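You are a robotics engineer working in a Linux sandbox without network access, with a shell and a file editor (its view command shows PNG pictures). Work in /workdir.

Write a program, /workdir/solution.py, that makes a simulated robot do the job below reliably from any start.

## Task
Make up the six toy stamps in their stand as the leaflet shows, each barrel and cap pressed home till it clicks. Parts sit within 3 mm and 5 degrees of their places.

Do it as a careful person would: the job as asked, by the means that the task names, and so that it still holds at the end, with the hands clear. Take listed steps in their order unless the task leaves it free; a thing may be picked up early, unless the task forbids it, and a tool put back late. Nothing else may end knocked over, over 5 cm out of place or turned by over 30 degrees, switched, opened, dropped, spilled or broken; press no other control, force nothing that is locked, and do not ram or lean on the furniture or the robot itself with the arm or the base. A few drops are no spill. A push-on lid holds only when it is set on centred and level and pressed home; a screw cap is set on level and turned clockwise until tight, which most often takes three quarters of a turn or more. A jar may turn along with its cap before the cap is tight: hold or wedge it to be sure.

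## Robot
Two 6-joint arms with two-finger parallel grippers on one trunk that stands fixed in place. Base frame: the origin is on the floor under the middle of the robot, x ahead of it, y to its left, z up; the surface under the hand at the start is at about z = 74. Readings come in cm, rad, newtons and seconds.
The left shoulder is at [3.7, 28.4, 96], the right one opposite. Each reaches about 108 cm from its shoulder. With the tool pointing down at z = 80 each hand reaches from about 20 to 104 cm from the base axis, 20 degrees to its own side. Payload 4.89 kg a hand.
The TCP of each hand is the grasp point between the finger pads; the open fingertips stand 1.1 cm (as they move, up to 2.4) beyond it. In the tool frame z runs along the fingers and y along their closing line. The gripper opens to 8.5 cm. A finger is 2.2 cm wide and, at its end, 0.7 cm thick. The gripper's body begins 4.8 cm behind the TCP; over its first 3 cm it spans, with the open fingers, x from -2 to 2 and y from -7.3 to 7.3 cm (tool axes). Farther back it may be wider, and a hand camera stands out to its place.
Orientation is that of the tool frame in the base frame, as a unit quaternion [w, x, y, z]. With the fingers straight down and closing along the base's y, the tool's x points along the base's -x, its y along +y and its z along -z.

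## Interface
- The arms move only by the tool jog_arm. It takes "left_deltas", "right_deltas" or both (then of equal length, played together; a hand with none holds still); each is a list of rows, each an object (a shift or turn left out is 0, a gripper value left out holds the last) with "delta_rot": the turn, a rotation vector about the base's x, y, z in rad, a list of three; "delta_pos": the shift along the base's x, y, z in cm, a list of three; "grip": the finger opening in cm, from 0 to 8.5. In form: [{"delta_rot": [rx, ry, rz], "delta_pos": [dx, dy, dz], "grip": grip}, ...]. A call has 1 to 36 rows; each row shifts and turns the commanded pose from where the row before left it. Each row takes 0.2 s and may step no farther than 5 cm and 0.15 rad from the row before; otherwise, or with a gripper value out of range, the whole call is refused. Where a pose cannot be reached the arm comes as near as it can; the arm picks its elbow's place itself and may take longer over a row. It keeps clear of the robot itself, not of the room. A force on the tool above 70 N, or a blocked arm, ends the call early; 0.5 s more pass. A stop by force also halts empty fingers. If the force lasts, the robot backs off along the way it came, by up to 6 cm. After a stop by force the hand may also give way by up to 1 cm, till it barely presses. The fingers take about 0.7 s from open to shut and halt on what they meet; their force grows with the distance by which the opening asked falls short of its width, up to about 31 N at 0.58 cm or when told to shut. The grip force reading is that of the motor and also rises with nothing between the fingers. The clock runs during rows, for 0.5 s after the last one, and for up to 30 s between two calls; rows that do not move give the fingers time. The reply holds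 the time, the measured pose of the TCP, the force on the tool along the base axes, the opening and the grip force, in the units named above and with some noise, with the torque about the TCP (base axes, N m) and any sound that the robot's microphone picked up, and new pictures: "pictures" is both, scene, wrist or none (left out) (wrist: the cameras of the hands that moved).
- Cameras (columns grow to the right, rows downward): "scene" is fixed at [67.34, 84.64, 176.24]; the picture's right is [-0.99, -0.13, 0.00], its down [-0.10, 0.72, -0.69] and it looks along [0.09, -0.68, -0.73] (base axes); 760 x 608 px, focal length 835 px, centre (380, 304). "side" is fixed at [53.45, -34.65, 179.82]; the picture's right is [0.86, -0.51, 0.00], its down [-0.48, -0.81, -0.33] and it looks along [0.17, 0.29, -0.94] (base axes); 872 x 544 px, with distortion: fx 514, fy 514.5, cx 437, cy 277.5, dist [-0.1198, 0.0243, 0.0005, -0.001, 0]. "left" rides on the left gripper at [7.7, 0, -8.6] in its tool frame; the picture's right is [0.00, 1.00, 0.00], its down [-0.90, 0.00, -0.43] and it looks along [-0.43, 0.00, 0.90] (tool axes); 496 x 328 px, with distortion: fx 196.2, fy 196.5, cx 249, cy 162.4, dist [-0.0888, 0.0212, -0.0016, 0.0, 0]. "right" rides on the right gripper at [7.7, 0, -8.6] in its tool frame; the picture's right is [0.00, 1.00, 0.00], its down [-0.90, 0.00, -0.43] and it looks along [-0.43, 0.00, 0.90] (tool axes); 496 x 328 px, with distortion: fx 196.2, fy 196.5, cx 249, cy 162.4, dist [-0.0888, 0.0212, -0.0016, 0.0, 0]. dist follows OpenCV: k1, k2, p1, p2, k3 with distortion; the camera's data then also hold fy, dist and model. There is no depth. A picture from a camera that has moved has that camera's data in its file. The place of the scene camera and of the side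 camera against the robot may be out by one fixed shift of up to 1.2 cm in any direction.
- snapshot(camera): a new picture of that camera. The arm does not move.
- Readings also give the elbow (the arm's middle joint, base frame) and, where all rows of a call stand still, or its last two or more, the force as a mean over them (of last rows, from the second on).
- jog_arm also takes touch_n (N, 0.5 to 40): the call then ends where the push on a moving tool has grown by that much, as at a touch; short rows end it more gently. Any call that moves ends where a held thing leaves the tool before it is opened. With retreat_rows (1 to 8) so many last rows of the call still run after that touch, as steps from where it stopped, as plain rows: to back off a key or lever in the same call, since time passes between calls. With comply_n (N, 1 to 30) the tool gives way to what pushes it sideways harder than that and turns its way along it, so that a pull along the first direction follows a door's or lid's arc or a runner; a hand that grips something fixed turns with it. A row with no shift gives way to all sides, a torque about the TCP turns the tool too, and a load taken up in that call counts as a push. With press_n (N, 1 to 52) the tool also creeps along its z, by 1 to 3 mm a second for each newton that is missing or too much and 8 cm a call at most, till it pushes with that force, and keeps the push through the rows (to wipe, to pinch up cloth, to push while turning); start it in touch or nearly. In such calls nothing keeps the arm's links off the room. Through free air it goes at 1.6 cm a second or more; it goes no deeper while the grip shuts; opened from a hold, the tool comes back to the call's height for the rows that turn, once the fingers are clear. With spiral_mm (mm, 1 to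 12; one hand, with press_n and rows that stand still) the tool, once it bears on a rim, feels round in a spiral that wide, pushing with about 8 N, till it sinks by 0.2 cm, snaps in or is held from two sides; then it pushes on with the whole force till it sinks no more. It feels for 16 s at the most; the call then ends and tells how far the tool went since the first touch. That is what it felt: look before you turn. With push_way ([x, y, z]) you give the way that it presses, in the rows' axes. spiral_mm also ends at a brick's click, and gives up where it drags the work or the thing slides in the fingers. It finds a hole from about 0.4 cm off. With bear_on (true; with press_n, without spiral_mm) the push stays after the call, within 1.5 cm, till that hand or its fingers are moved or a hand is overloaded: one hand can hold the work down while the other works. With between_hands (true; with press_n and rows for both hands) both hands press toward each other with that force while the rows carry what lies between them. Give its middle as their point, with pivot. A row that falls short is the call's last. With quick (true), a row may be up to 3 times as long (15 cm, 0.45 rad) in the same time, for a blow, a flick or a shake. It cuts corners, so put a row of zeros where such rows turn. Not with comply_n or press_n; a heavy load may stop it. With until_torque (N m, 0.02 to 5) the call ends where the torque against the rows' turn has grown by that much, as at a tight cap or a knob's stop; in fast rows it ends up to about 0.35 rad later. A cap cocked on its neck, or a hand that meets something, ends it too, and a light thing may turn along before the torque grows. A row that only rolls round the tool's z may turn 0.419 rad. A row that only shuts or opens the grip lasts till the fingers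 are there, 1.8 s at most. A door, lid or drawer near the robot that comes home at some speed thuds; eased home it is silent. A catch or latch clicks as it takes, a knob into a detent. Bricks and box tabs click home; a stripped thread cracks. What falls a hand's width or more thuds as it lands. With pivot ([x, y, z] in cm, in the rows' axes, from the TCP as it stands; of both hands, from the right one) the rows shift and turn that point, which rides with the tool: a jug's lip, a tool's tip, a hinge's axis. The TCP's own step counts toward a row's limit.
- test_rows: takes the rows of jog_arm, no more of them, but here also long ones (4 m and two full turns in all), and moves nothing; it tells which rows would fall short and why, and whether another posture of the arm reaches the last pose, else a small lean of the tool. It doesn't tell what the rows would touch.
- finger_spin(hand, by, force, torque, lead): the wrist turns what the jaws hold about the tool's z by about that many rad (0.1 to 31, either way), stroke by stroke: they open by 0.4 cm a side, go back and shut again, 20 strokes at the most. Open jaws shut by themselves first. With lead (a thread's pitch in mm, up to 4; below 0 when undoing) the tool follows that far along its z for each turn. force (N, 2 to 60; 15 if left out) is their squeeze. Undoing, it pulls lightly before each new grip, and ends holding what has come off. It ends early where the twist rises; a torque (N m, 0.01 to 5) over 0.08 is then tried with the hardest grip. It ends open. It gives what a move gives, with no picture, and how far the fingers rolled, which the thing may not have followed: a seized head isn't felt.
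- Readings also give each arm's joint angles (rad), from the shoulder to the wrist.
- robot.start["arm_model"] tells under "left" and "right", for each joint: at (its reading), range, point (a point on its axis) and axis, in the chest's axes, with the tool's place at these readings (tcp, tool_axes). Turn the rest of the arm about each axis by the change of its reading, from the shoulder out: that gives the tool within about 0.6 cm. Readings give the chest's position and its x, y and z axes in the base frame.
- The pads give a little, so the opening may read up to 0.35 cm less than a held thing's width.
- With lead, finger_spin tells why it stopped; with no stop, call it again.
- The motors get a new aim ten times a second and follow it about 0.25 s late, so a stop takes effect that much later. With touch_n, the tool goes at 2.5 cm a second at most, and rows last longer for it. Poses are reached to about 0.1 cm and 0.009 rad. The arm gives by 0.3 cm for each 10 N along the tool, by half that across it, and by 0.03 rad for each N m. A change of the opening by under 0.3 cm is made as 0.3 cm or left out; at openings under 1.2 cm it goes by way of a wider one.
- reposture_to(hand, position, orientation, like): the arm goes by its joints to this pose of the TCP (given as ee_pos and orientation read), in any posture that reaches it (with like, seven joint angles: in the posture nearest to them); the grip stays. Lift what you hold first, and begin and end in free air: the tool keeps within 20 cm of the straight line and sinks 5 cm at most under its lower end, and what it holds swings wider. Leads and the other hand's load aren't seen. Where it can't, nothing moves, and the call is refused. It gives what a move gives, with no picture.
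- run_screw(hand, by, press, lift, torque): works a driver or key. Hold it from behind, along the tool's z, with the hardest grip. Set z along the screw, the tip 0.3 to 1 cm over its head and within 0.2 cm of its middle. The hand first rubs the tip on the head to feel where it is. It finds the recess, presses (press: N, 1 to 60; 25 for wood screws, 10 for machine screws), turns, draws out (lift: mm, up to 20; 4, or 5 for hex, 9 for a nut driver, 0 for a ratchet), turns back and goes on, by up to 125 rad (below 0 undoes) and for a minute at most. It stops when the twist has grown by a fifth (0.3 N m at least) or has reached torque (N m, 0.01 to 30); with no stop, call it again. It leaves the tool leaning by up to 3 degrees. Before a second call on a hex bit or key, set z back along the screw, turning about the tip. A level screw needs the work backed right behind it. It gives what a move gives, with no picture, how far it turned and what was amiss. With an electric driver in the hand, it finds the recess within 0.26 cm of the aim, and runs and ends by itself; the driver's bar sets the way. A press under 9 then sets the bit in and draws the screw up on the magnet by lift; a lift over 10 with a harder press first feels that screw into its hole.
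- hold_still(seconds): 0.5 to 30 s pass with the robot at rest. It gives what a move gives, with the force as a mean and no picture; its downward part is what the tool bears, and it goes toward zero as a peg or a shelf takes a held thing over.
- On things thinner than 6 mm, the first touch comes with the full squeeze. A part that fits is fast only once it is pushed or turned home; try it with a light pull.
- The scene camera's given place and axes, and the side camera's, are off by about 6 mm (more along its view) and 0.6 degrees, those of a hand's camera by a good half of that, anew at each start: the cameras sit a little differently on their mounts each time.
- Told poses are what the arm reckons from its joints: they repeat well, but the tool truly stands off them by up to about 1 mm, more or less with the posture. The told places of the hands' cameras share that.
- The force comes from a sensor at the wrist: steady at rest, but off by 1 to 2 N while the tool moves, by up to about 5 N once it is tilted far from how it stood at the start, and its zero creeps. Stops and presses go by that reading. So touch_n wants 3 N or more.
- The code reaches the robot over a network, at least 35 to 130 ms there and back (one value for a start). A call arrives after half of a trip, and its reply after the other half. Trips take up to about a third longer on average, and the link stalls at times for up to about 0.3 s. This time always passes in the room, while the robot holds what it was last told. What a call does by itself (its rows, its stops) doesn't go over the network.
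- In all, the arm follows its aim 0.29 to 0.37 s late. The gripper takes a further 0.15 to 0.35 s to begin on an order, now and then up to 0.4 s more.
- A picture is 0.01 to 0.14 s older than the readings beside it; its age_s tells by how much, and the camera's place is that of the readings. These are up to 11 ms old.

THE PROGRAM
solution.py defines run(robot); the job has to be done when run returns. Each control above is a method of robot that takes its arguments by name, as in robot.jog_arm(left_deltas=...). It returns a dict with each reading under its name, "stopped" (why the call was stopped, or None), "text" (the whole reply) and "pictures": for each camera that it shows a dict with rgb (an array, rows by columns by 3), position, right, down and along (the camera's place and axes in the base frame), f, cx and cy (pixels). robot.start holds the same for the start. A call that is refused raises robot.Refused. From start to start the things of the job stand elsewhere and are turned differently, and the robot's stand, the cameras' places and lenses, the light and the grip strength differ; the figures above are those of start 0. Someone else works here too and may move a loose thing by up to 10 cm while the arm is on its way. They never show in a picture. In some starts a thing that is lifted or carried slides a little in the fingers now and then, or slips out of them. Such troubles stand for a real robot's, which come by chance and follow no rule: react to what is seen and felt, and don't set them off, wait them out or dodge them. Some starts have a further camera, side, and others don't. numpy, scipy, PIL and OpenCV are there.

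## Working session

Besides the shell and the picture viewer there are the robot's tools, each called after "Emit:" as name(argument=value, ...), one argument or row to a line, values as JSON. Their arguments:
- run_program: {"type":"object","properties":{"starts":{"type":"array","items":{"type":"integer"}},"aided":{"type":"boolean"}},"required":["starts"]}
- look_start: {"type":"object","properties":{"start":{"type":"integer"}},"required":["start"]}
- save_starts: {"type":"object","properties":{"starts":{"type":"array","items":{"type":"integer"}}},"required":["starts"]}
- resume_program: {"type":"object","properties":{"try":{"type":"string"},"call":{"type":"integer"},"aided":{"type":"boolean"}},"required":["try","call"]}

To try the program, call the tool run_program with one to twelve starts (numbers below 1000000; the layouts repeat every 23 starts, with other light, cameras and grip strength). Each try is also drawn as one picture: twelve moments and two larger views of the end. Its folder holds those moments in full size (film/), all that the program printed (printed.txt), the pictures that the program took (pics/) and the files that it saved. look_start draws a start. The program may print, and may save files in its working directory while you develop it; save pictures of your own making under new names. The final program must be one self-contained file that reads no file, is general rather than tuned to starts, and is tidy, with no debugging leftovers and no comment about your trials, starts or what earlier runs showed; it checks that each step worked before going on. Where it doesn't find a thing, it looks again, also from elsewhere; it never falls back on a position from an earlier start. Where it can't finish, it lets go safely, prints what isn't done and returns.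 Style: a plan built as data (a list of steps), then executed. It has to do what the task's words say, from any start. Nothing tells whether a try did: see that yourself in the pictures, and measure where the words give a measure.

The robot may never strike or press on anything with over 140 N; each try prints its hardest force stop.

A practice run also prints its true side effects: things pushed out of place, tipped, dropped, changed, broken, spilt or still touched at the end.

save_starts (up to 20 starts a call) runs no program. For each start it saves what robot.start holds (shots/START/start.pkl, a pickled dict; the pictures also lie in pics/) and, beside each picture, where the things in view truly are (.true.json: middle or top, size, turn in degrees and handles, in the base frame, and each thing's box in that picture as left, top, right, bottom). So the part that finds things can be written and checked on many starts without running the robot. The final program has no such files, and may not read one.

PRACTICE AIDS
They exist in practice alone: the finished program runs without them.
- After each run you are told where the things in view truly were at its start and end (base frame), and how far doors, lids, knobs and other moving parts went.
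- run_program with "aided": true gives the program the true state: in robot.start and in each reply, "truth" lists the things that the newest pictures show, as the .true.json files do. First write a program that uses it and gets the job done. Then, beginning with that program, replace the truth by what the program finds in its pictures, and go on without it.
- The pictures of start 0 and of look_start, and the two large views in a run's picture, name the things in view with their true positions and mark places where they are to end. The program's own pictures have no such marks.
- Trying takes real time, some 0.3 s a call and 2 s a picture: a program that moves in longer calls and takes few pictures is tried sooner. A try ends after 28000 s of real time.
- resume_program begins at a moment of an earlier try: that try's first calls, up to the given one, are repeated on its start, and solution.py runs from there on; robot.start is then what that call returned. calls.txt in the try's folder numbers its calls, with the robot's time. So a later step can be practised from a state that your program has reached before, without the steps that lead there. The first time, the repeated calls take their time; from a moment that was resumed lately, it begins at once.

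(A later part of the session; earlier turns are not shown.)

```bash
cd /workdir; cat src/e_world.py
```

```text
# ----------------------------------------------------------------------------- what is on the table

CELL = 0.25
CORNER = np.array([40.0, -85.0])
SPOTS = CORNER + CELL * lattice(np.arange(360), np.arange(600))  # the cells of the table's maps
COARSE = SPOTS[::2, ::2]


def cells(points):
    index = np.clip(np.rint((points[..., :2] - CORNER) / CELL).astype(int), 0, np.subtract(SPOTS.shape[:2], 1))
    return index[..., 0], index[..., 1]


def from_above(views, z, name):
    """The named likeness on a level, for each view, with NaN where the view doesn't show it."""
    points = np.dstack([COARSE, np.full(COARSE.shape[:2], z)])
    maps = []
    for view in views:
        pixels = view.project(points)
        maps.append(np.where(view.shows(pixels), view.read(view.likeness(name), pixels), np.nan))
    return np.ma.masked_invalid(maps)


def find_slab(views, half, z, top, ground):
    """The pose of the rectangle that looks like `top` inside and like `ground` outside, and its contrast."""
    contrast = (from_above(views, z, top) - from_above(views, z, ground)).mean(0).filled(0).astype(np.float32)
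    steps = np.arange(-42, 42.1, 2 * CELL)
    found = []
    for yaw in range(-90, 90, 3):
        beyond = outside(turn(Z, yaw), half, lattice(steps, steps))
        inner, outer = (beyond < 0) & (beyond > -4), (beyond > 0.7) & (beyond < 3.5)
        kernel = (inner / inner.sum() - outer / outer.sum()).astype(np.float32)
        scores = cv2.filter2D(contrast, -1, kernel, borderType=cv2.BORDER_CONSTANT)
        found.append((scores.max(), yaw, *COARSE[np.unravel_index(scores.argmax(), scores.shape)]))
    score, yaw, x, y = max(found)
    return shift([x, y, z]) @ turn(Z, yaw), score


def fit_slab(views, edges, pose, spread, reaches):
    """Refine where a slab lies and how it is turned."""
    def moved(x):
        return nudge(pose, [x[0], x[1], 0, 0, 0, x[2]])
    x, share = align(views, edges, lambda x, view: inv(view.pose) @ moved(x), spread, reaches)
    return moved(x), share


def calibrate(views, stand):
    """How a camera truly sits on its hand, and where that hand finds the stand, from views all round it."""
    def solution(x):
        return MOUNT @ nudge(np.eye(4), x[:6]), nudge(stand, [x[6], x[7], 0, 0, 0, x[8]])

    def placing(x, view):
        mount, pose = solution(x)
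        return inv(view.tool @ mount) @ pose
    x, share = align(views, STAND_EDGES, placing, [0.5, 0.5, 0.5, 1, 1, 1, 2, 2, 5], [10, 8, 5, 3, 2, 2])
    return *solution(x), share


def resting(kind, stance, yaw=0.0):
    """A part's pose on the level z = 0: stance 0 is upright, 90 on its side and 180 upside down."""
    pose = turn(Z, yaw) @ turn(Y, stance + 3.4 * (kind == "barrel" and stance == 90))
    return shift(-Z * carry(pose, SHAPES[kind].skin)[:, 2].min()) @ pose


USUAL_STANCE = {"cup": 0, "barrel": 90, "cap": 0}
RESTS = {kind: [(stance, resting(kind, stance, yaw)) for stance in (0, 90, 180)
                for yaw in (range(0, 360, 24) if stance == 90 else [0])] for kind in KINDS}


@dataclass(eq=False)
class Thing:
    """A loose part as last seen; `guesses` holds a score and a pose for each kind that it might be."""
    colour: str
    guesses: dict
    view: View = None
    clarity: float = 0.0

    @property
    def kind(self):
        return max(self.guesses, key=lambda kind: self.guesses[kind][0])

    @property
    def score(self):
        return self.guesses[self.kind][0]

    @property
    def pose(self):
        return self.guesses[self.kind][1]


def recognise(patch, footings, kinds, spread):
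    """For each kind, the pose resting on one of the footings that best explains the patch, with its score."""
    guesses = {}
    for kind in kinds:
        shape, rough, fitted = SHAPES[kind], {}, []
        for (index, footing), (stance, rest) in product(enumerate(footings), RESTS[kind]):
            pose = shift(patch.match(shape, footing @ rest)[1]) @ footing @ rest
            score = patch.match(shape, pose)[0]
            if score > rough.get((index, stance), (0,))[0]:
                rough[index, stance] = score, pose
        for (_, stance), (score, pose) in rough.items():
            if score > max(best for best, _ in rough.values()) - 0.2:
                score, pose = patch.fit(shape, pose, spread)
                fitted.append((score - 0.08 * (stance != USUAL_STANCE[kind]), pose))
        if fitted:
            guesses[kind] = max(fitted, key=lambda guess: guess[0])
    return guesses


def paint_spots(view, z):
    """Colour and place of each part's worth of paint on this level that has mat or table round it."""
    def smooth(values, kernel):
        sums = [cv2.filter2D(v.astype(np.float32), -1, kernel / kernel.sum()) for v in (values.filled(0), ~values.mask)]
        return sums[0] / np.maximum(sums[1], 0.1)
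    ring = (disc(9.9) - np.pad(disc(6.9), 3)).astype(np.float32)
    ground = smooth(from_above([view], z, "ground")[0], ring)
    for colour in HUES:
        seen = from_above([view], z, colour)[0]
        paint = cv2.morphologyEx(seen.filled(0).astype(np.float32), cv2.MORPH_CLOSE, disc(2.4))
        paint = cv2.GaussianBlur(paint, (0, 0), 2.2)
        peaks = (paint > 0.25 + smooth(seen, ring)) & (paint >= cv2.dilate(paint, disc(5.2))) & (ground > 0.2)
        yield from ((colour, np.r_[spot, z]) for spot in COARSE[peaks])


MARGINS = (0.25, 0.6, 1.25)  # how far sideways the three height maps stand off from things
TRAY_TOP, LEAFLET_SLOPE = TABLE_Z + 10, 1.75


class World:
    """The mat, the stand with what is built in it, the loose parts, and what else is in the way."""

    def __init__(self):
        self.mat = self.stand = None
        self.fixed = np.full(SPOTS.shape[:2], TABLE_Z, np.float32)
        self.occupied = np.zeros(SPOTS.shape[:2], bool)  # where something unseen has been felt
        self.things = []
        self.built = {colour: 0 for colour in HUES}  # how many parts of each stamp are in the stand

    def map_fixed(self, views):
        """Heights of table, mat and stand, of the leaflet that leans behind the mat and of the tray beside it."""
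        heights = np.where(outside(self.mat, MAT_HALF, SPOTS) < 0, MAT_Z, TABLE_Z)
        heights[outside(self.stand, STAND_HALF, SPOTS) < 0] = STAND_Z
        pale = from_above(views, TABLE_Z, "pale").mean(0).filled(0).astype(np.float32)
        pale = cv2.resize(pale, None, fx=2, fy=2) > 0.5
        x, y = np.moveaxis((SPOTS - self.mat[:2, 3]) @ self.mat[:2, :2], -1, 0) / MAT_HALF[:, None, None]

        def filled(zone):
            """The convex outline of the largest pale area in the zone, small things left out."""
            mask = cv2.morphologyEx((pale & zone).astype(np.uint8), cv2.MORPH_CLOSE, disc(10))
            blobs = cv2.findContours(cv2.morphologyEx(mask, cv2.MORPH_OPEN, disc(7)), cv2.RETR_EXTERNAL,
                                     cv2.CHAIN_APPROX_SIMPLE)[0]
            hulls = [cv2.convexHull(blob) for blob in sorted(blobs, key=cv2.contourArea)[-1:]]
            return cv2.drawContours(np.zeros_like(mask), hulls, -1, 1, -1)
        leaflet = np.maximum.accumulate(filled((x > 1.08) & (x < 2.1) & (np.abs(y) < 1.05)), axis=0)
        heights += LEAFLET_SLOPE * CELL * np.cumsum(leaflet, axis=0) + 0.5 * leaflet
        for side in (-1, 1):
            tray = cv2.dilate(filled((side * y > 1.15) & (x > -1.1) & (x < 2.1)), disc(2))
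            heights = np.maximum(heights, tray * TRAY_TOP)
        self.fixed = heights.astype(np.float32)

    def floor(self, point):
        """Height of what a part would rest on there."""
        slabs = ((self.stand, STAND_HALF), (self.mat, MAT_HALF))
        return next((pose[2, 3] for pose, half in slabs if outside(pose, half, point) < 0), TABLE_Z)

    def footings(self, point):
        """The planes on which a part may rest there: level, or tipped off the mat's edge."""
        beyond, planes = outside(self.mat, MAT_HALF, point), [shift([*point[:2], self.floor(point)])]
        if -0.6 < beyond < 2.2:
            outward = unit(outside(self.mat, MAT_HALF, point + 0.01 * np.eye(3)) - beyond)
            planes = [shift([*point[:2], z]) for z, likely in ((MAT_Z, beyond < 1), (TABLE_Z, beyond > 1)) if likely]
            planes.append(shift([*point[:2], MAT_Z - 0.2]) @ turn(np.cross(Z, outward), 19))
        return planes

    def uneven(self, point):
        """Whether a part there might lie across an edge or a hole."""
        return abs(outside(self.mat, MAT_HALF, point)) < 2.4 or outside(self.stand, STAND_HALF, point) < 2.0

    def seat(self, colour):
        """The pose of a stamp's foot in its hole."""
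        return self.stand @ shift(HOLES[colour])

    def stack(self, colour):
        """The shape of what stands in a stamp's hole, if anything does."""
        return STACKS[KINDS[self.built[colour] - 1]] if self.built[colour] else None

    def solids(self, without=()):
        """Shape and pose of the loose parts and the stamps, without the given things and colours of stamps."""
        return ([(SHAPES[thing.kind], thing.pose) for thing in self.things if thing not in without]
                + [(self.stack(colour), self.seat(colour)) for colour in HUES
                   if self.built[colour] and colour not in without])

    def relief(self, without=()):
        """Maps of the top height of everything, one for each margin."""
        heights = self.fixed.copy()
        for shape, pose in self.solids(without):
            points = carry(pose, shape.skin)
            np.maximum.at(heights, cells(points), points[:, 2])
        return np.stack([cv2.dilate(heights, disc(margin / CELL + 0.2)) for margin in MARGINS])

    def sight(self, view, point, without=()):
        """The view with all shut that may hide what is at the point."""
        nearer = [carry(pose, shape.hull) for shape, pose in self.solids(without)]
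        nearer = [hull for hull in nearer if view.range_to(hull).min() < view.range_to(point) - 1.5]
        if outside(self.stand, STAND_HALF, point) > 0:
            block = carry(self.stand, box_skin([*-STAND_HALF, MAT_Z - STAND_Z], [*STAND_HALF, 0], 2))
            line = np.linspace(point, place_of(view.pose), 40)
            if (outside(self.stand, STAND_HALF, line[line[:, 2] < STAND_Z + 1.5]) < 0.5).any():
                nearer.append(block)
        return view.behind(nearer)

    def without_stand_paint(self, view):
        """The view with the stamps and the coloured name on the stand's front shut."""
        covers = [carry(pose, shape.hull * [1.15, 1.15, 1.04]) for shape, pose in self.solids(self.things)]
        if place_of(inv(self.stand) @ view.pose)[0] < -STAND_HALF[0]:
            front = box_skin([-STAND_HALF[0] - 0.1, -8.5, -2.6], [-STAND_HALF[0], 8.5, -0.1], 2)
            covers.append(carry(self.stand, front))
        return view.behind(covers)

    def update(self, view, afresh=None):
        """Bring the loose parts up to date with a view; those of the colour `afresh` are all judged anew."""
        open_view, eye = self.without_stand_paint(view), place_of(view.pose)

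        def in_range(point):
            return view.range_to(point) < 45 and angle(point - eye, -Z) < 56
        for thing in [thing for thing in self.things if in_range(place_of(thing.pose))]:
            sight = self.sight(open_view, place_of(thing.pose), [thing])
            pixels = view.project(carry(thing.pose, SHAPES[thing.kind].hull * 0.85))
            if sight.shows(pixels).mean() > 0.8 and view.read(view.likeness(thing.colour), pixels).mean() < 0.1:
                self.things.remove(thing)
        for colour, point in paint_spots(open_view, MAT_Z + 1.2):
            on_stand = point + (eye - point) * (STAND_Z - MAT_Z) / (eye[2] - point[2])
            point = on_stand if outside(self.stand, STAND_HALF, on_stand) < 0 else point
            behind_mat = (point - place_of(self.mat)) @ self.mat[:3, 0] - MAT_HALF[0]
            in_the_open = self.fixed[cells(point)] < self.floor(point) + 3 and behind_mat < 8
            if in_range(point) and in_the_open and self.built[colour] < len(KINDS):
                self.note(view, open_view, colour, point, colour == afresh)

    def note(self, view, open_view, colour, point, afresh):
        """Take in the paint seen at a point, unless a thing there is known from a better view."""
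        ray = unit(point - place_of(view.pose))
        known = [thing for thing in self.things
                 if thing.colour == colour and norm(np.cross(place_of(thing.pose) - point, ray)) < 1.8]
        patch = Patch(self.sight(open_view, point, known), colour, point)
        clarity = patch.whole ** 6 / view.range_to(point)
        for thing in known:
            still_there = patch.whole < 0.8 or patch.match(SHAPES[thing.kind], thing.pose)[0] > 0.6
            if still_there and clarity < thing.clarity * (0.5 if afresh else 1.25):
                return
        spread = [0.5, 0.5, 0.1, 4, 4, 15] if self.uneven(point) else [0.5, 0.5, LOCKED, LOCKED, LOCKED, 15]
        guesses = recognise(patch, self.footings(point), KINDS[self.built[colour]:], spread)
        new = Thing(colour, guesses, view, clarity)
        if guesses and new.score > 0.33:
            clash = [thing for thing in self.things if norm((place_of(thing.pose) - place_of(new.pose))[:2]) < 2.2]
            if all(thing.colour == colour or thing.score < new.score for thing in clash):
                self.things = [thing for thing in self.things if thing not in known + clash] + [new]
```

```bash
cd /workdir; cat src/f_arm.py src/g_plan.py
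```

```text
# ----------------------------------------------------------------------------- the arms

Held = namedtuple("Held", "kind colour pose grip")  # the pose is the part's in the tool's frame

MAX_REACH, MAX_ROLL, MAX_TILT = 81.3, 166, 58
HOVER = 4.5  # how far a hand waits above the place where it is to work
DOWN, NO_LOAD = turn(Y, 180), np.zeros((0, 3))
JOINT_BALL = np.concatenate([[-Z], circle(7) * 0.6 - 0.8 * Z, circle(12) * 0.95 - 0.3 * Z]) * 6.3


def hand_points(opening):
    """Points that cover the hand in the tool's frame, and the height that each should keep above things."""
    boxes = [(box, 0.75, 0.1) if i % 4 < 2 else (box, 1.5, 0.4) for i, box in enumerate(finger_boxes(opening))]
    clouds = [(box_skin(*box, spacing), berth) for box, spacing, berth in boxes + [(b, 2, 0.6) for b in BODY_BOXES]]
    return np.concatenate([c for c, _ in clouds]), np.concatenate([np.full(len(c), berth) for c, berth in clouds])


class Arm:
    """One arm: where it can go, how it gets there, and what its hand sees, feels and holds."""

    def __init__(self, robot, name, world):
        self.robot, self.name, self.world = robot, name, world
        self.side = 1 if name == "left" else -1
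        self.shoulder = np.array([6, 42 * self.side, 96.0])
        self.rest = shift([52, 42 * self.side, 100]) @ DOWN
        self.mount, self.grey = MOUNT, None
        self.held, self.clicks = None, 0
        self.take_in(robot.start)

    def take_in(self, reply):
        w, *xyz = reply[self.name + "_orientation"]
        self.tool = frame(*Rotation.from_quat([*xyz, w]).as_matrix().T, np.array(reply[self.name + "_ee_pos"]))
        self.opening, self.reply = reply[self.name + "_gripper_width"], reply
        sounds = [line for line in reply.get("text", "").splitlines() if line.startswith("heard")]
        self.clicks += any("snap" in line or "click" in line for line in sounds)

    @property
    def load(self):
        return carry(self.held.pose, SHAPES[self.held.kind].hull) if self.held else NO_LOAD

    def above(self, pose):
        return self.tool[2, 3] - pose[2, 3]

    # ---- kinematics

    def wrist(self, places, axes):
        """The wrist's joints from the hand to the forearm's end, and the direction of its middle link."""
        centre = places - 24.2 * axes
        away = centre - self.shoulder
        bearing = np.radians(heading(away)) + self.side * np.arcsin(13.4 / np.maximum(norm(away[..., :2]), 14))
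        hinge = np.stack([-np.sin(bearing), np.cos(bearing), 0 * bearing], axis=-1)
        link = unit(np.cross(axes, hinge))
        joints = [centre] + [centre - 10 * link + self.side * offset * hinge for offset in (0, 6.7, 13.4)]
        return np.stack(joints, axis=-2), link

    def reach(self, tools):
        return norm(self.wrist(place_of(tools), axis_of(tools))[0][..., -1, :] - self.shoulder)

    def roll(self, tools):
        link = self.wrist(place_of(tools), axis_of(tools))[1]
        return np.degrees(np.arctan2(dot(link, tools[..., :3, 1]), -dot(link, tools[..., :3, 0])))

    def between(self, start, goal, shares):
        """Poses on the way from start to goal, the last joint turning straight from one angle to the other."""
        def mixed(of):
            return np.multiply.outer(1 - shares, of(start)) + np.multiply.outer(shares, of(goal))
        places, axes, rolls = mixed(place_of), unit(mixed(axis_of)), mixed(self.roll)
        link = self.wrist(places, axes)[1]
        return frame(-link, np.cross(link, axes), axes, places) @ turn(Z, rolls)

    def headroom(self, tools, opening, relief, load):
        """For each height map and pose, how far the hand, its wrist and its load could sink."""
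        points, berth = hand_points(opening)
        joints = self.wrist(place_of(tools), axis_of(tools))[0]
        hand = carry(tools, points) - Z * berth[:, None]
        wrist = (joints[:, :, None] + JOINT_BALL).reshape(len(tools), -1, 3)
        cloud = np.concatenate([hand, wrist, carry(tools, load)], axis=1)
        rows, columns = cells(cloud)
        return (cloud[..., 2] - relief[:, rows, columns]).min(-1)

    def cost(self, tools, opening, relief, wanted=True, lift=HOVER, load=NO_LOAD):
        """How awkward each pose is for this arm; infinite where it is out of reach or meets something."""
        reach = np.maximum(self.reach(tools), self.reach(shift(Z * lift) @ tools))
        roll, tilt = np.abs(self.roll(tools)), angle(axis_of(tools), -Z)
        across = -self.side * tools[..., 1, 3] + np.maximum(24.2 * self.side * tools[..., 1, 2], 0)
        able = wanted & (reach < MAX_REACH - 0.6) & (roll < MAX_ROLL) & (tilt < MAX_TILT) & (across < 24)
        costs = np.full(able.shape, np.inf)
        if able.any():
            free = self.headroom(tools[able], opening, relief, load) > 0
            costs[able] = np.array([np.inf, 3.0, 0.8, 0.0])[free.sum(0)]
        return (costs + ramp(reach, MAX_REACH - 4, MAX_REACH) + ramp(roll, 120, MAX_ROLL) + (roll / 200) ** 2
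                + 2 * ramp(tilt, 45, MAX_TILT) + ramp(across, 0, 24))

    def effort(self, tools):
        """A small cost for the way from here to each pose."""
        return np.abs(self.roll(tools) - self.roll(self.tool)) / 400 + distance(tools, self.tool) / 80

    # ---- motion

    def play(self, rows, **options):
        """Run rows in one call; gives the reason for an early end, and checks that the load is still held."""
        try:
            self.take_in(self.robot.jog_arm(**{self.name + "_deltas": rows}, **options))
        except self.robot.Refused as refusal:
            raise Trouble(f"a move was refused: {refusal}") from refusal
        if self.held and self.opening < self.held.grip.width - 0.55:
            held, self.held = self.held, None
            raise Trouble(f"the {held.colour} {held.kind} is no longer between the fingers")
        return self.reply["stopped"]

    def follow(self, path, opening=None, opening_from=0):
        """Go through the poses of a path; the opening, if given, is set from the given pose on."""
        poses = np.concatenate([[self.tool], path])
        steps = zip(np.diff(place_of(poses), axis=0), rotation_between(poses[:-1], poses[1:]))
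        rows = [{"delta_pos": move.tolist(), "delta_rot": spin.tolist()} for move, spin in steps]
        if opening is not None and abs(opening - self.opening) > 0.15:
            rows[opening_from]["grip"] = opening
        for first in range(0, len(rows), 36):
            if stopped := self.play(rows[first:first + 36]):
                raise Trouble(f"the {self.name} arm was stopped: {stopped}")

    def leg(self, start, goal, pace=4.4):
        """A path that starts and ends gently, no step longer than the pace or than a row may turn."""
        fine = self.between(start, goal, np.linspace(0, 1, 21))
        steps = max(distance(goal, start) / pace, 20 * norm(rotation_between(fine[:-1], fine[1:])).max() / 0.135)
        time = np.linspace(0, 1, int(1.5 * steps) + 2)[1:]
        return self.between(start, goal, time * time * (3 - 2 * time))

    def move(self, goal, pace=1.5):
        """Go straight to a pose near by."""
        self.follow(self.leg(self.tool, goal, pace))

    def raised(self, tool, height):
        """The pose lifted to a height, if it is lower, and drawn in as far as the arm needs."""
        tool = shift(Z * max(height - tool[2, 3], 0)) @ tool
        while self.reach(tool) > MAX_REACH:
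            tool = shift(0.2 * unit((self.shoulder - place_of(tool)) * [1, 1, 0])) @ tool
        return tool

    def travel(self, goal, opening=None):
        """Go up, across at a height that clears everything, and down to the goal."""
        sweep, relief = self.between(self.tool, goal, np.linspace(0, 1, 50)), self.world.relief()[-1:]
        room = np.minimum(*(self.headroom(sweep, width, relief, self.load)[0]
                            for width in (self.opening, self.opening if opening is None else opening)))
        height = (sweep[:, 2, 3] - room).max() + 1.2
        up, over = self.raised(self.tool, height), self.raised(goal, height)
        rise = self.leg(self.tool, up, 2.5)
        self.follow(np.concatenate([rise, self.leg(up, over), self.leg(over, goal, 2.5)]), opening, len(rise))
        if distance(goal, self.tool) > 0.2:
            self.move(goal)
        if opening is not None and abs(opening - self.opening) > 0.3:
            self.set_fingers(opening)

    def lift(self, height=HOVER):
        self.move(self.raised(self.tool, self.tool[2, 3] + height))

    def feel(self, goal, force, beyond=0.0, step=0.12):
        """Sink to the goal and so far beyond it, unless the push grows by the force first; tells whether it did."""
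        x, y, z = place_of(goal) - place_of(self.tool) - Z * beyond
        count = min(int(abs(z) / step) + 1, 34)
        rows = [{"delta_pos": [x, y, z / count]}] + [{"delta_pos": [0, 0, z / count]}] * (count - 1)
        return bool(self.play(rows + [{}, {}], touch_n=force))

    def set_fingers(self, opening):
        self.play([{"grip": opening}, {}])

    def park(self):
        if distance(self.tool, self.rest) > 1:
            self.travel(self.rest)

    def look(self):
        self.play([{}], pictures="wrist")
        view = View(self.reply["pictures"][self.name], self.tool, self.opening, self.mount, self.world.mat, self.grey)
        self.grey = view.grey
        return view


# ----------------------------------------------------------------------------- choosing holds and viewpoints

Grip = namedtuple("Grip", "width opening holds penalties")  # holds are poses of the tool in the part's frame
Move = namedtuple("Move", "cost arm grip hold stop")  # stop is a pose on the mat, or None to go straight home

SPINS = turn(Z, np.arange(0, 360, 12))
SLACK, SQUEEZE = 1.0, 0.8  # how far the fingers open beyond a part's width, and are asked to shut within it
DETOUR = 3.5  # the cost of setting a part down on the way to take it anew


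def wall_grip(kind, width, wall, lowest):
    """Holds across a part at every lean to its axis, the pads covering as much of its wall as they can.

    The pads keep off the table however the part rests, and above the given height when it is upright.
    """
    shape, leans, holds = SHAPES[kind], np.arange(-174, 181, 6), []
    ends = lattice(np.arange(-1.5, 1.5, 0.05), [0], np.arange(-2.2, 2.2, 0.05)).reshape(-1, 3)
    line = np.linspace(*wall, 20)[:, None] * Z
    for lean in leans:
        tool = turn(Y, 180 - lean)
        x, _, z = (ends[:, None] + PAD_HALF * np.outer([-1, 1], tool[:3, 0])).T
        too_deep = ((z < lowest) & (abs(lean) <= 60) | (z > shape.half - 0.3) & (abs(lean) >= 120)
                    | (x * np.sign(lean) > shape.radius - 0.4) & (30 <= abs(lean) <= 150))
        across, _, along = ((line - ends[:, None]) @ tool[:3, :3]).T
        cover = np.sqrt(np.maximum(np.minimum(PAD_HALF - np.abs(across), -along), 0)).sum(0)
        holds.append(shift(ends[np.argmax(cover * ~too_deep.any(0))]) @ tool @ shift(-Z * tip_reach(width)))
    aslant = (np.clip(leans, -60, 60) / np.where(leans > 0, 25, 35)) ** 2
    return Grip(width, width + SLACK, np.array(holds), aslant * (kind != "barrel"))


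def shallow(grip, depth):
    """The same holds with the fingers less deep, for a tight corner."""
    return grip._replace(holds=grip.holds @ shift(-Z * depth), penalties=grip.penalties + 4)


def askew(grip, degrees):
    """Holds at an angle to a lying part, which the shutting fingers turn into line."""
    return shallow(grip._replace(opening=5.9, holds=turn(X, degrees) @ grip.holds, penalties=grip.penalties + 3), 0.3)


WALLS = {"cup": wall_grip("cup", 3.3, (-0.82, 0.82), -0.05),
         "barrel": wall_grip("barrel", 3.25, (-1.1, 1.43), -0.95),
         "cap": wall_grip("cap", 3.0, (-0.69, 0.63), -0.42)}
ENDS = Grip(4.5, 4.5 + SLACK, np.array([frame(-side * Y, -side * Z, X, X * (1 - tip_reach(4.5))) for side in (-1, 1)]),
            np.full(2, 3.0))
GRIPS = {kind: [grip, shallow(grip, 0.4)] for kind, grip in WALLS.items()}
GRIPS["barrel"] += [ENDS, shallow(ENDS, 0.5), askew(WALLS["barrel"], -30), askew(WALLS["barrel"], 30)]
FINGERTIPS = Grip(0, 0, np.array([turn(Y, 180 - lean) @ shift([-PAD_HALF * np.sign(lean), 0, -tip_reach(0)])
                                  for lean in range(-24, 25, 6)]), np.abs(np.arange(-24, 25, 6)) / 12)


def cheapest(costs, lack):
    """The index of the least cost; if all are infinite, the trouble names what is lacking."""
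    if not np.isfinite(np.min(costs, initial=np.inf)):
        raise Trouble(f"there is no {lack}")
    return np.unravel_index(np.argmin(costs), np.shape(costs))


def free_spots(world, count=4):
    """Places on the mat with room round them, some way apart."""
    bare = (np.abs(world.relief()[0] - MAT_Z) < 0.05) & ~world.occupied
    room = cv2.distanceTransform(bare.astype(np.uint8), cv2.DIST_L2, 5) * CELL
    merit = np.where(room > 2.8, np.minimum(room, 6) - 0.06 * norm(SPOTS - WORKSPACE[:2, 3] + [6, 0]), -np.inf)
    spots = []
    while len(spots) < count and np.isfinite(merit.max()):
        spots.append(np.r_[SPOTS[np.unravel_index(merit.argmax(), merit.shape)], MAT_Z])
        merit[norm(SPOTS - spots[-1][:2]) < 9] = -np.inf
    return spots


def grip_costs(arm, grip, pose, relief, wanted=True):
    """For each hold and spin, how awkward it is to have the hand round a part at this pose."""
    tools = pose @ SPINS @ grip.holds[:, None]
    slant = np.abs(90 - angle(tools[..., :3, 1], Z))
    return arm.cost(tools, grip.opening, relief, wanted & (slant < 20)) + (slant / 10) ** 2


def best_move(arm, grip, costs, stop=None):
    costs = costs + grip.penalties[:, None]
    hold, spin = np.unravel_index(costs.argmin(), costs.shape)
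    return Move(costs.min(), arm, grip, SPINS[spin] @ grip.holds[hold], stop)


def plan_move(world, arms, thing, aside=False):
    """The best way to take a part: to bring it home at once, or to set it down first where it can be taken better."""
    kind, walls, relief = thing.kind, WALLS[thing.kind], world.relief([thing])
    home, home_relief = world.seat(thing.colour) @ shift(Z * HOME[kind]), world.relief([thing, thing.colour])
    home_costs = [grip_costs(arm, walls, home, home_relief) for arm in arms]

    def straight(pose, turns):
        """The best move home for a part that may arrive there in so many turns about its axis."""
        legible = kind != "cap" or angle(axis_of(pose), Z) < 35
        arrivals = [np.tile(costs.reshape(len(costs), turns, -1).min(1), turns) for costs in home_costs]
        return min((best_move(arm, walls, arrival + grip_costs(arm, walls, pose, relief, legible & (arrival < np.inf)))
                    for arm, arrival in zip(arms, arrivals)), key=lambda move: move.cost)
    moves = [] if aside else [straight(thing.pose, symmetry(kind, thing.colour))]
    if aside or moves[0].cost > DETOUR + 1:
        takes = [(arm, grip, grip_costs(arm, grip, thing.pose, relief)) for arm in arms for grip in GRIPS[kind]]
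        takes = sorted(takes, key=lambda take: best_move(*take).cost)[:4]
        stances = (USUAL_STANCE[kind], 90) if angle(axis_of(thing.pose), Z) > 135 else (USUAL_STANCE[kind],)
        rests = [rest for stance, rest in RESTS[kind] if stance in stances]
        for stop in (shift(spot) @ rest for spot in free_spots(world) for rest in rests):
            onward = DETOUR + min(straight(stop, len(SPINS)).cost, 20)
            for arm, grip, take in takes:
                put = grip_costs(arm, grip, stop, relief, np.isfinite(take).any(1)[:, None]).min(1)[:, None]
                moves.append(best_move(arm, grip, take + put + onward, stop))
    return moves[cheapest([move.cost for move in moves], f"room to take the {thing.colour} {kind}")[0]]


def will_be_walled_in(world, arms, thing):
    """Whether a part gets much harder to take once the parts that come before it stand in the stand."""
    def awkwardness(earlier):
        bare = copy(world)
        bare.things, bare.built = [], {colour: sum(part[1] == colour for part in earlier) for colour in HUES}
        relief = bare.relief()
        return min(best_move(arm, grip, grip_costs(arm, grip, thing.pose, relief)).cost
                   for arm in arms for grip in GRIPS[thing.kind])
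    return awkwardness(PARTS[:PARTS.index((thing.kind, thing.colour))]) > awkwardness([]) + 2


def plan_on_stamp(world, arms, colour, grip, poses):
    """The best arm and hold for work on a stamp, in which the hand goes through all the poses."""
    relief, holds = world.relief([colour]), SPINS @ grip.holds[:, None]
    costs = [np.max([arm.cost(pose @ holds, grip.opening, relief) for pose in poses], axis=0)
             + grip.penalties[:, None] + arm.effort(poses[0] @ holds) for arm in arms]
    arm, hold, spin = cheapest(costs, f"room for a hand over the {colour} stamp")
    return arms[arm], holds[hold, spin]


def view_cost(eyes, point, relief):
    """How poor a view of the point each place gives, by its slant and by what stands in between."""
    towards = unit(eyes - point)
    line = point + towards[..., None, :] * np.arange(3.5, 10)[:, None]
    hidden = (line[..., 2] < relief[-1][cells(line)]).any(-1)
    return ((angle(towards, Z) - 22) / 18) ** 2 + 2 * hidden


def vantage(world, arms, point, earlier):
    """An arm and a pose from which its camera has a close look at the point, other than the earlier views'."""
    relief, costs, poses = world.relief(), [], []
    for arm in arms:
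        leans = turn(unit(np.cross(point - arm.shoulder, Z)), np.arange(0, 37, 12))
        tools = shift(point) @ leans[:, None] @ SPINS @ DOWN @ shift([-1.24, 0, -9.3])
        eyes = place_of(tools @ arm.mount)
        repeat = sum(2 * ramp(angle(eyes - point, place_of(view.pose) - point), 35, 15) for view in earlier)
        costs.append(arm.cost(tools, WIDE_OPEN, relief, lift=0) + arm.effort(tools)
                     + view_cost(eyes, point, relief) + repeat)
        poses.append(tools)
    arm, lean, spin = cheapest(costs, f"place from which to look at {point.round()}")
    return arms[arm], poses[arm][lean, spin]


def seat_vantage(world, arm, goal, point):
    """A pose near the goal, turned like it, from which the camera sees the point past the hand and its load."""
    offsets = lattice(np.arange(-6, 6.1, 1.5), np.arange(-6, 6.1, 1.5), [3.5, 6, 8.5]).reshape(-1, 3)
    tools, relief = shift(offsets) @ goal, world.relief()
    cameras = tools @ arm.mount
    seen = carry(inv(cameras), point[None])
    own = carry(inv(arm.mount), np.concatenate([arm.load, hand_points(arm.opening)[0]]))
    free = angle(seen, own[own[:, 2] > 3]).min(1) - np.degrees(1.8 / norm(seen[:, 0]))
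    costs = (arm.cost(tools, arm.opening, relief, lift=0, load=arm.load) + norm(offsets) / 8
             + 0.5 * view_cost(place_of(cameras), point, relief)
             + 4 * ramp(free, 1.5, -10) + 4 * ramp(angle(seen[:, 0], Z), 24, 36))
    return tools[cheapest(costs, "place from which to see the seat")]
```

```bash
cd /workdir; ls dev runs runs/015_start6 | head -150; cat dev/build.sh dev/load.py dev/t_world2.py dev/trace.py dev/rec.py dev/tr.sh
```

```text
dev:
build.sh
cal.pkl
cal2.pkl
caps.pkl
collect.py
colstat.py
cupset.pkl
exp1.py
handset.pkl
id0.pkl
id1.pkl
insp0.pkl
insp1.pkl
labels.pkl
labset.pkl
load.py
loads.py
mini.py
mk_hand.py
mk_insp.py
mk_lab.py
old_shape.py
pics.py
rec.py
t_cal.py
t_cl.py
t_cup.py
t_cup2.py
t_dbg.py
t_dead.py
t_dead2.py
t_hand0.py
t_hand1.py
t_hand2.py
t_hand3.py
t_hue.py
t_id.py
t_id2.py
t_insp.py
t_lab.py
t_lab2.py
t_lab3.py
t_lab4.py
t_lab5.py
t_plan.py
t_rec.py
t_shape.py
t_tilt.py
t_world.py
t_world2.py
tr.sh
trace.py
util.py

runs:
003_start0
004_start0
005_start1
005_start11
005_start12
005_start16
005_start18
005_start2
005_start20
005_start21
005_start22
005_start5
005_start6
005_start8
006_start0
007_start0
008_start0
009_start0
010_start0
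011_start0
012_start0
013_start1
013_start2
013_start3
013_start4
014_start1
014_start20
014_start3
014_start4
015_start10
015_start12
015_start13
015_start15
015_start16
015_start17
015_start21
015_start5
015_start6
015_start7
015_start8
015_start9

runs/015_start6:
calls.txt
film
film.png
log.pkl
pics
printed.txt
solution.py
trace.txt
#!/bin/bash
# build.sh [dev]
cd /workdir
python - "$@" <<'PY'
import glob,sys
s="\n\n\n".join(open(f).read().strip("\n") for f in sorted(glob.glob('src/[a-z]_*.py')))+"\n"
for a in sys.argv[1:]: s+="\n"+open(f'dev/{a}.py').read()
open('solution.py','w').write(s)
compile(s,'solution.py','exec')
PY
wc -l solution.py
import sys; sys.path.insert(0,'/workdir/dev')
from util import *
import util, glob as _g
for _f in sorted(_g.glob('/workdir/src/[a-z]_*.py')): exec(compile(open(_f).read(),_f,'exec'))
MAT0=shift([80,-3,MAT_Z])
def views(run,mount=None,mat=MAT0):
    out=[];g={}
    for h,r,p in shots(run):
        v=View(p,tool(r,h),r[h+'_gripper_width'],MOUNT if mount is None else mount[h],mat,g.get(h)); g[h]=v.grey; v.hand=h; v.raw=p['rgb']; out.append(v)
    return out
class Replay:
    class Refused(Exception): pass
    def __init__(s,run,at=0): s.L=log(run); s.start=s.L[0][2]; s.n=at
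    def jog_arm(s,**k): s.n+=1; return s.L[s.n][2]
def bearings(run):
    import os
    f=f'/workdir/runs/{run}/bearings.pkl'
    if not os.path.exists(f):
        job=Job(Replay(run)); job.world.update=lambda *a:None; job.get_bearings()
        pickle.dump(({a.name:a.mount for a in job.arms},job.world.stand,job.world.mat,job.world.fixed),open(f,'wb'))
    return pickle.load(open(f,'rb'))
def calviews(run):
    """(call, view, truth) for all pictures of a run"""
    if run.startswith('005'):
        mounts,st,mat=pickle.load(open('/workdir/dev/cal2.pkl','rb'))[int(run.split('start')[1])]
    else: mounts,st,mat,_=bearings(run)
    g={}
    for i,(n,k,r) in enumerate(log(run)):
        for h,p in (r.get('pictures') or {}).items():
            if i and h in mounts:
                v=View(p,tool(r,h),r[h+'_gripper_width'],mounts[h],mat,g.get(h)); g[h]=v.grey; v.hand=h; v.raw=p['rgb']
                yield i,v,r.get('truth')
exec(open('/workdir/dev/load.py').read())
for run in sys.argv[1:]:
    job=Job(Replay(run)); job.get_bearings(); W=job.world
    T=log(run)[0][2]['truth']; left=list(W.things); msg=[]
    for t_ in T:
        c=t_['name'].split()[0]; k=t_['name'].split()[-1]
        m=[x for x in left if x.colour==c and norm(place_of(x.pose)[:2]-t_['centre'][:2])<2]
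        if not m: msg.append(f"MISS {c} {k} {t_['centre']}")
        else:
            left.remove(m[0])
            if m[0].kind!=k or m[0].score<.55: msg.append(f"{c} {k}->{m[0].kind} {m[0].score:.2f}/{m[0].guesses.get(k,[0])[0]:.2f}")
    print(run,len(W.things),msg,'extra',[f'{x.colour} {x.kind} {x.score:.2f} {place_of(x.pose).round(0).tolist()}' for x in left])

# ---- development trace ----
import time as _t, builtins as _b
def _r(x,n=2): return np.round(np.array(x,float),n).tolist()
def _wrap(cls,name,say):
    f=getattr(cls,name)
    def g(s,*a,**k):
        out=f(s,*a,**k)
        try: m=say(s,out,*a,**k)
        except Exception as e: m=repr(e)
        if m: _log(f'{name}: {m}')
        return out
    setattr(cls,name,g)
_N=[0]; _LOG=open('trace.txt','w')
def _log(m): _LOG.write(f'[{_N[0]}] {m}\n'); _LOG.flush()
def print(*a): _b.print(f'[{_N[0]}]',*a); _log('!!! '+' '.join(map(str,a)))
def _P(p): return f'{_r(place_of(p))} tilt {angle(axis_of(p),Z):.1f} ax {heading(axis_of(p)):.0f} x {heading(p[:3,0]):.1f}'
_play=Arm.play
def _pl(s,rows,**k):
    _N[0]+=1
    try: return _play(s,rows,**k)
    finally:
        r=s.reply; ex=[l[:75] for l in r['text'].split('\n') if not l.startswith(('left','right','chest','clock','picture'))]
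        if 'touch_n' in k or 'press_n' in k or r['stopped'] or ex: _log(f"   {s.name} {k} z {s.tool[2,3]:.2f} F {r[s.name+'_ft_force']} w {s.opening} {ex}"[:330])
Arm.play=_pl
_wrap(Job,'get_bearings',lambda s,o,*a:f'stand {_P(s.world.stand)} mat {_P(s.world.mat)} things {len(s.world.things)}')
_wrap(Job,'find',lambda s,o,k,c:f'{c} {k} {o.score:.2f} {_P(o.pose)}')
_pm=plan_move
def plan_move(w,a,t,**k):
    m=_pm(w,a,t,**k); T=t.pose@m.hold
    lean=angle(axis_of(m.hold),-Z)*np.sign(np.cross(axis_of(m.hold),-Z)@m.hold[:3,1])
    _log(f'plan: {m.cost:.1f} {m.arm.name} w{m.grip.width}/{m.grip.opening}/{m.grip.penalties.min():.0f} lean {lean:.0f} tilt {angle(axis_of(T),-Z):.0f} roll {m.arm.roll(T):.0f} stop {None if m.stop is None else _r(place_of(m.stop),0)}'); return m
_ex=Job.examine_load
def _e(s,arm,view):
    b=arm.held.pose; _ex(s,arm,view); a=arm.held.pose
    _log(f'load: {arm.held.colour} {arm.held.kind} d {_r(place_of(a)-place_of(b))} rot {_r(np.degrees(rotation_between(b,a)),1)} world {_P(view.tool@a)}')
Job.examine_load=_e
_wrap(Job,'find_seat',lambda s,o,arm,v:f'{_r(place_of(o)-place_of(s.world.seat(arm.held.colour)))}')
_wrap(Job,'inspect',lambda s,o,k,c:f'{c} {k} '+(f'None built {s.world.built[c]}' if o is None else _P(o)+f' off {_r(place_of(o)-place_of(s.world.seat(c))-Z*HOME[k])}'))
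_wrap(Job,'fit',lambda s,o,k,c,*a:f'===== {c} {k} done t={s.arms[0].reply.get("clock")},{s.arms[1].reply.get("clock")} cpu {_t.process_time():.0f}')
_wrap(Job,'set_aside',lambda s,o,k,c:f'{c} {k}')
_wrap(Job,'true_up',lambda s,o,c,p:f'{c} {s.crookedness(c,p):.1f}')

# ---- development recorder ----
import pickle as _pk
class _Rec:
    def __init__(s, robot):
        s.r = robot; s.Refused = robot.Refused; s.start = robot.start
        s.f = open('log.pkl', 'wb'); s.put('start', {}, robot.start); s.n = 0
    def put(s, name, kw, r):
        _pk.dump((name, kw, r), s.f); s.f.flush()
    def __getattr__(s, name):
        def call(**kw):
            r = getattr(s.r, name)(**kw); s.n += 1; s.put(name, kw, r); return r
        return call
_run = run
def run(robot):
    _run(_Rec(robot))
#!/bin/bash
# tr.sh run from to
sed -e 's/stopped in row/row/; s/(left hand)//; s/(right hand)//; s/: the force on the tool changed by as much[^"'"'"']*//' /workdir/runs/$1/trace.txt | awk -v a=$2 -v b=$3 -F'[][]' '$2>=a && $2<=b' | cut -c1-${4:-190}
```

```bash
cd /workdir; export OMP_NUM_THREADS=1; ls -la runs/015_start6 runs/015_start6/pics | head -60; cat runs/015_start6/calls.txt | cut -c1-160 | tail -8; cat runs/015_start6/printed.txt; ( time timeout 300 python dev/t_world2.py 015_start6 ) 2>&1 | tail -20
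```

```text
runs/015_start6:
total 14892
drwxr-xr-x  4 agent agent     4096 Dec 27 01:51 .
drwxr-xr-x 43 agent agent     4096 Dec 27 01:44 ..
-rw-r--r--  1 agent agent      760 Jan  1  1970 calls.txt
drwxr-xr-x  2 agent agent     4096 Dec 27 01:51 film
-rw-r--r--  1 agent agent  1374877 Jan  1  1970 film.png
-rw-r--r--  1 agent agent 13763657 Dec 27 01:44 log.pkl
drwxr-xr-x  2 agent agent     4096 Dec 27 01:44 pics
-rw-r--r--  1 agent agent        0 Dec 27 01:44 printed.txt
-rw-r--r--  1 agent agent    82902 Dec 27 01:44 solution.py
-rw-r--r--  1 agent agent        0 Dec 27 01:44 trace.txt

runs/015_start6/pics:
total 6412
drwxr-xr-x 2 agent agent   4096 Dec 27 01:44 .
drwxr-xr-x 4 agent agent   4096 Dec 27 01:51 ..
-rw-r--r-- 1 agent agent    270 Jan  1  1970 000_left.json
-rw-r--r-- 1 agent agent 237355 Jan  1  1970 000_left.png
-rw-r--r-- 1 agent agent    267 Jan  1  1970 000_right.json
-rw-r--r-- 1 agent agent 207389 Jan  1  1970 000_right.png
-rw-r--r-- 1 agent agent    196 Jan  1  1970 000_scene.json
-rw-r--r-- 1 agent agent 705672 Jan  1  1970 000_scene.png
-rw-r--r-- 1 agent agent    274 Jan  1  1970 000_side.json
-rw-r--r-- 1 agent agent 658914 Jan  1  1970 000_side.png
-rw-r--r-- 1 agent agent    267 Jan  1  1970 004_left.json
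-rw-r--r-- 1 agent agent 234273 Jan  1  1970 004_left.png
-rw-r--r-- 1 agent agent    270 Jan  1  1970 006_left.json
-rw-r--r-- 1 agent agent 240104 Jan  1  1970 006_left.png
-rw-r--r-- 1 agent agent    267 Jan  1  1970 009_left.json
-rw-r--r-- 1 agent agent 242307 Jan  1  1970 009_left.png
-rw-r--r-- 1 agent agent    269 Jan  1  1970 011_left.json
-rw-r--r-- 1 agent agent 246752 Jan  1  1970 011_left.png
-rw-r--r-- 1 agent agent    270 Jan  1  1970 014_left.json
-rw-r--r-- 1 agent agent 244575 Jan  1  1970 014_left.png
-rw-r--r-- 1 agent agent    269 Jan  1  1970 016_left.json
-rw-r--r-- 1 agent agent 237551 Jan  1  1970 016_left.png
-rw-r--r-- 1 agent agent    268 Jan  1  1970 020_right.json
-rw-r--r-- 1 agent agent 209424 Jan  1  1970 020_right.png
-rw-r--r-- 1 agent agent    270 Jan  1  1970 023_right.json
-rw-r--r-- 1 agent agent 211078 Jan  1  1970 023_right.png
-rw-r--r-- 1 agent agent    268 Jan  1  1970 025_right.json
-rw-r--r-- 1 agent agent 212432 Jan  1  1970 025_right.png
-rw-r--r-- 1 agent agent    270 Jan  1  1970 028_right.json
-rw-r--r-- 1 agent agent 217189 Jan  1  1970 028_right.png
-rw-r--r-- 1 agent agent    270 Jan  1  1970 030_right.json
-rw-r--r-- 1 agent agent 217338 Jan  1  1970 030_right.png
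-rw-r--r-- 1 agent agent    268 Jan  1  1970 033_right.json
-rw-r--r-- 1 agent agent 214786 Jan  1  1970 033_right.png
-rw-r--r-- 1 agent agent    271 Jan  1  1970 036_right.json
-rw-r--r-- 1 agent agent 221045 Jan  1  1970 036_right.png
-rw-r--r-- 1 agent agent    269 Jan  1  1970 039_right.json
-rw-r--r-- 1 agent agent 214389 Jan  1  1970 039_right.png
-rw-r--r-- 1 agent agent    270 Jan  1  1970 042_right.json
-rw-r--r-- 1 agent agent 223420 Jan  1  1970 042_right.png
-rw-r--r-- 1 agent agent    269 Jan  1  1970 045_right.json
-rw-r--r-- 1 agent agent 220454 Jan  1  1970 045_right.png
-rw-r--r-- 1 agent agent    272 Jan  1  1970 050_left.json
-rw-r--r-- 1 agent agent 252539 Jan  1  1970 050_left.png
-rw-r--r-- 1 agent agent    267 Jan  1  1970 053_left.json
36 80.7 s jog_arm
37 81.6 s jog_arm
38 85.8 s jog_arm
39 86.8 s jog_arm
40 91.0 s jog_arm
41 92.0 s jog_arm
42 96.4 s jog_arm
43 97.3 s jog_arm
015_start6 19 [] extra ['purple cap 0.90 [85.0, 18.0, 75.0]', 'purple barrel 0.94 [67.0, -9.0, 76.0]', 'green cap 0.49 [102.0, -25.0, 75.0]']

real	0m24.087s
user	0m23.387s
sys	0m0.495s
```

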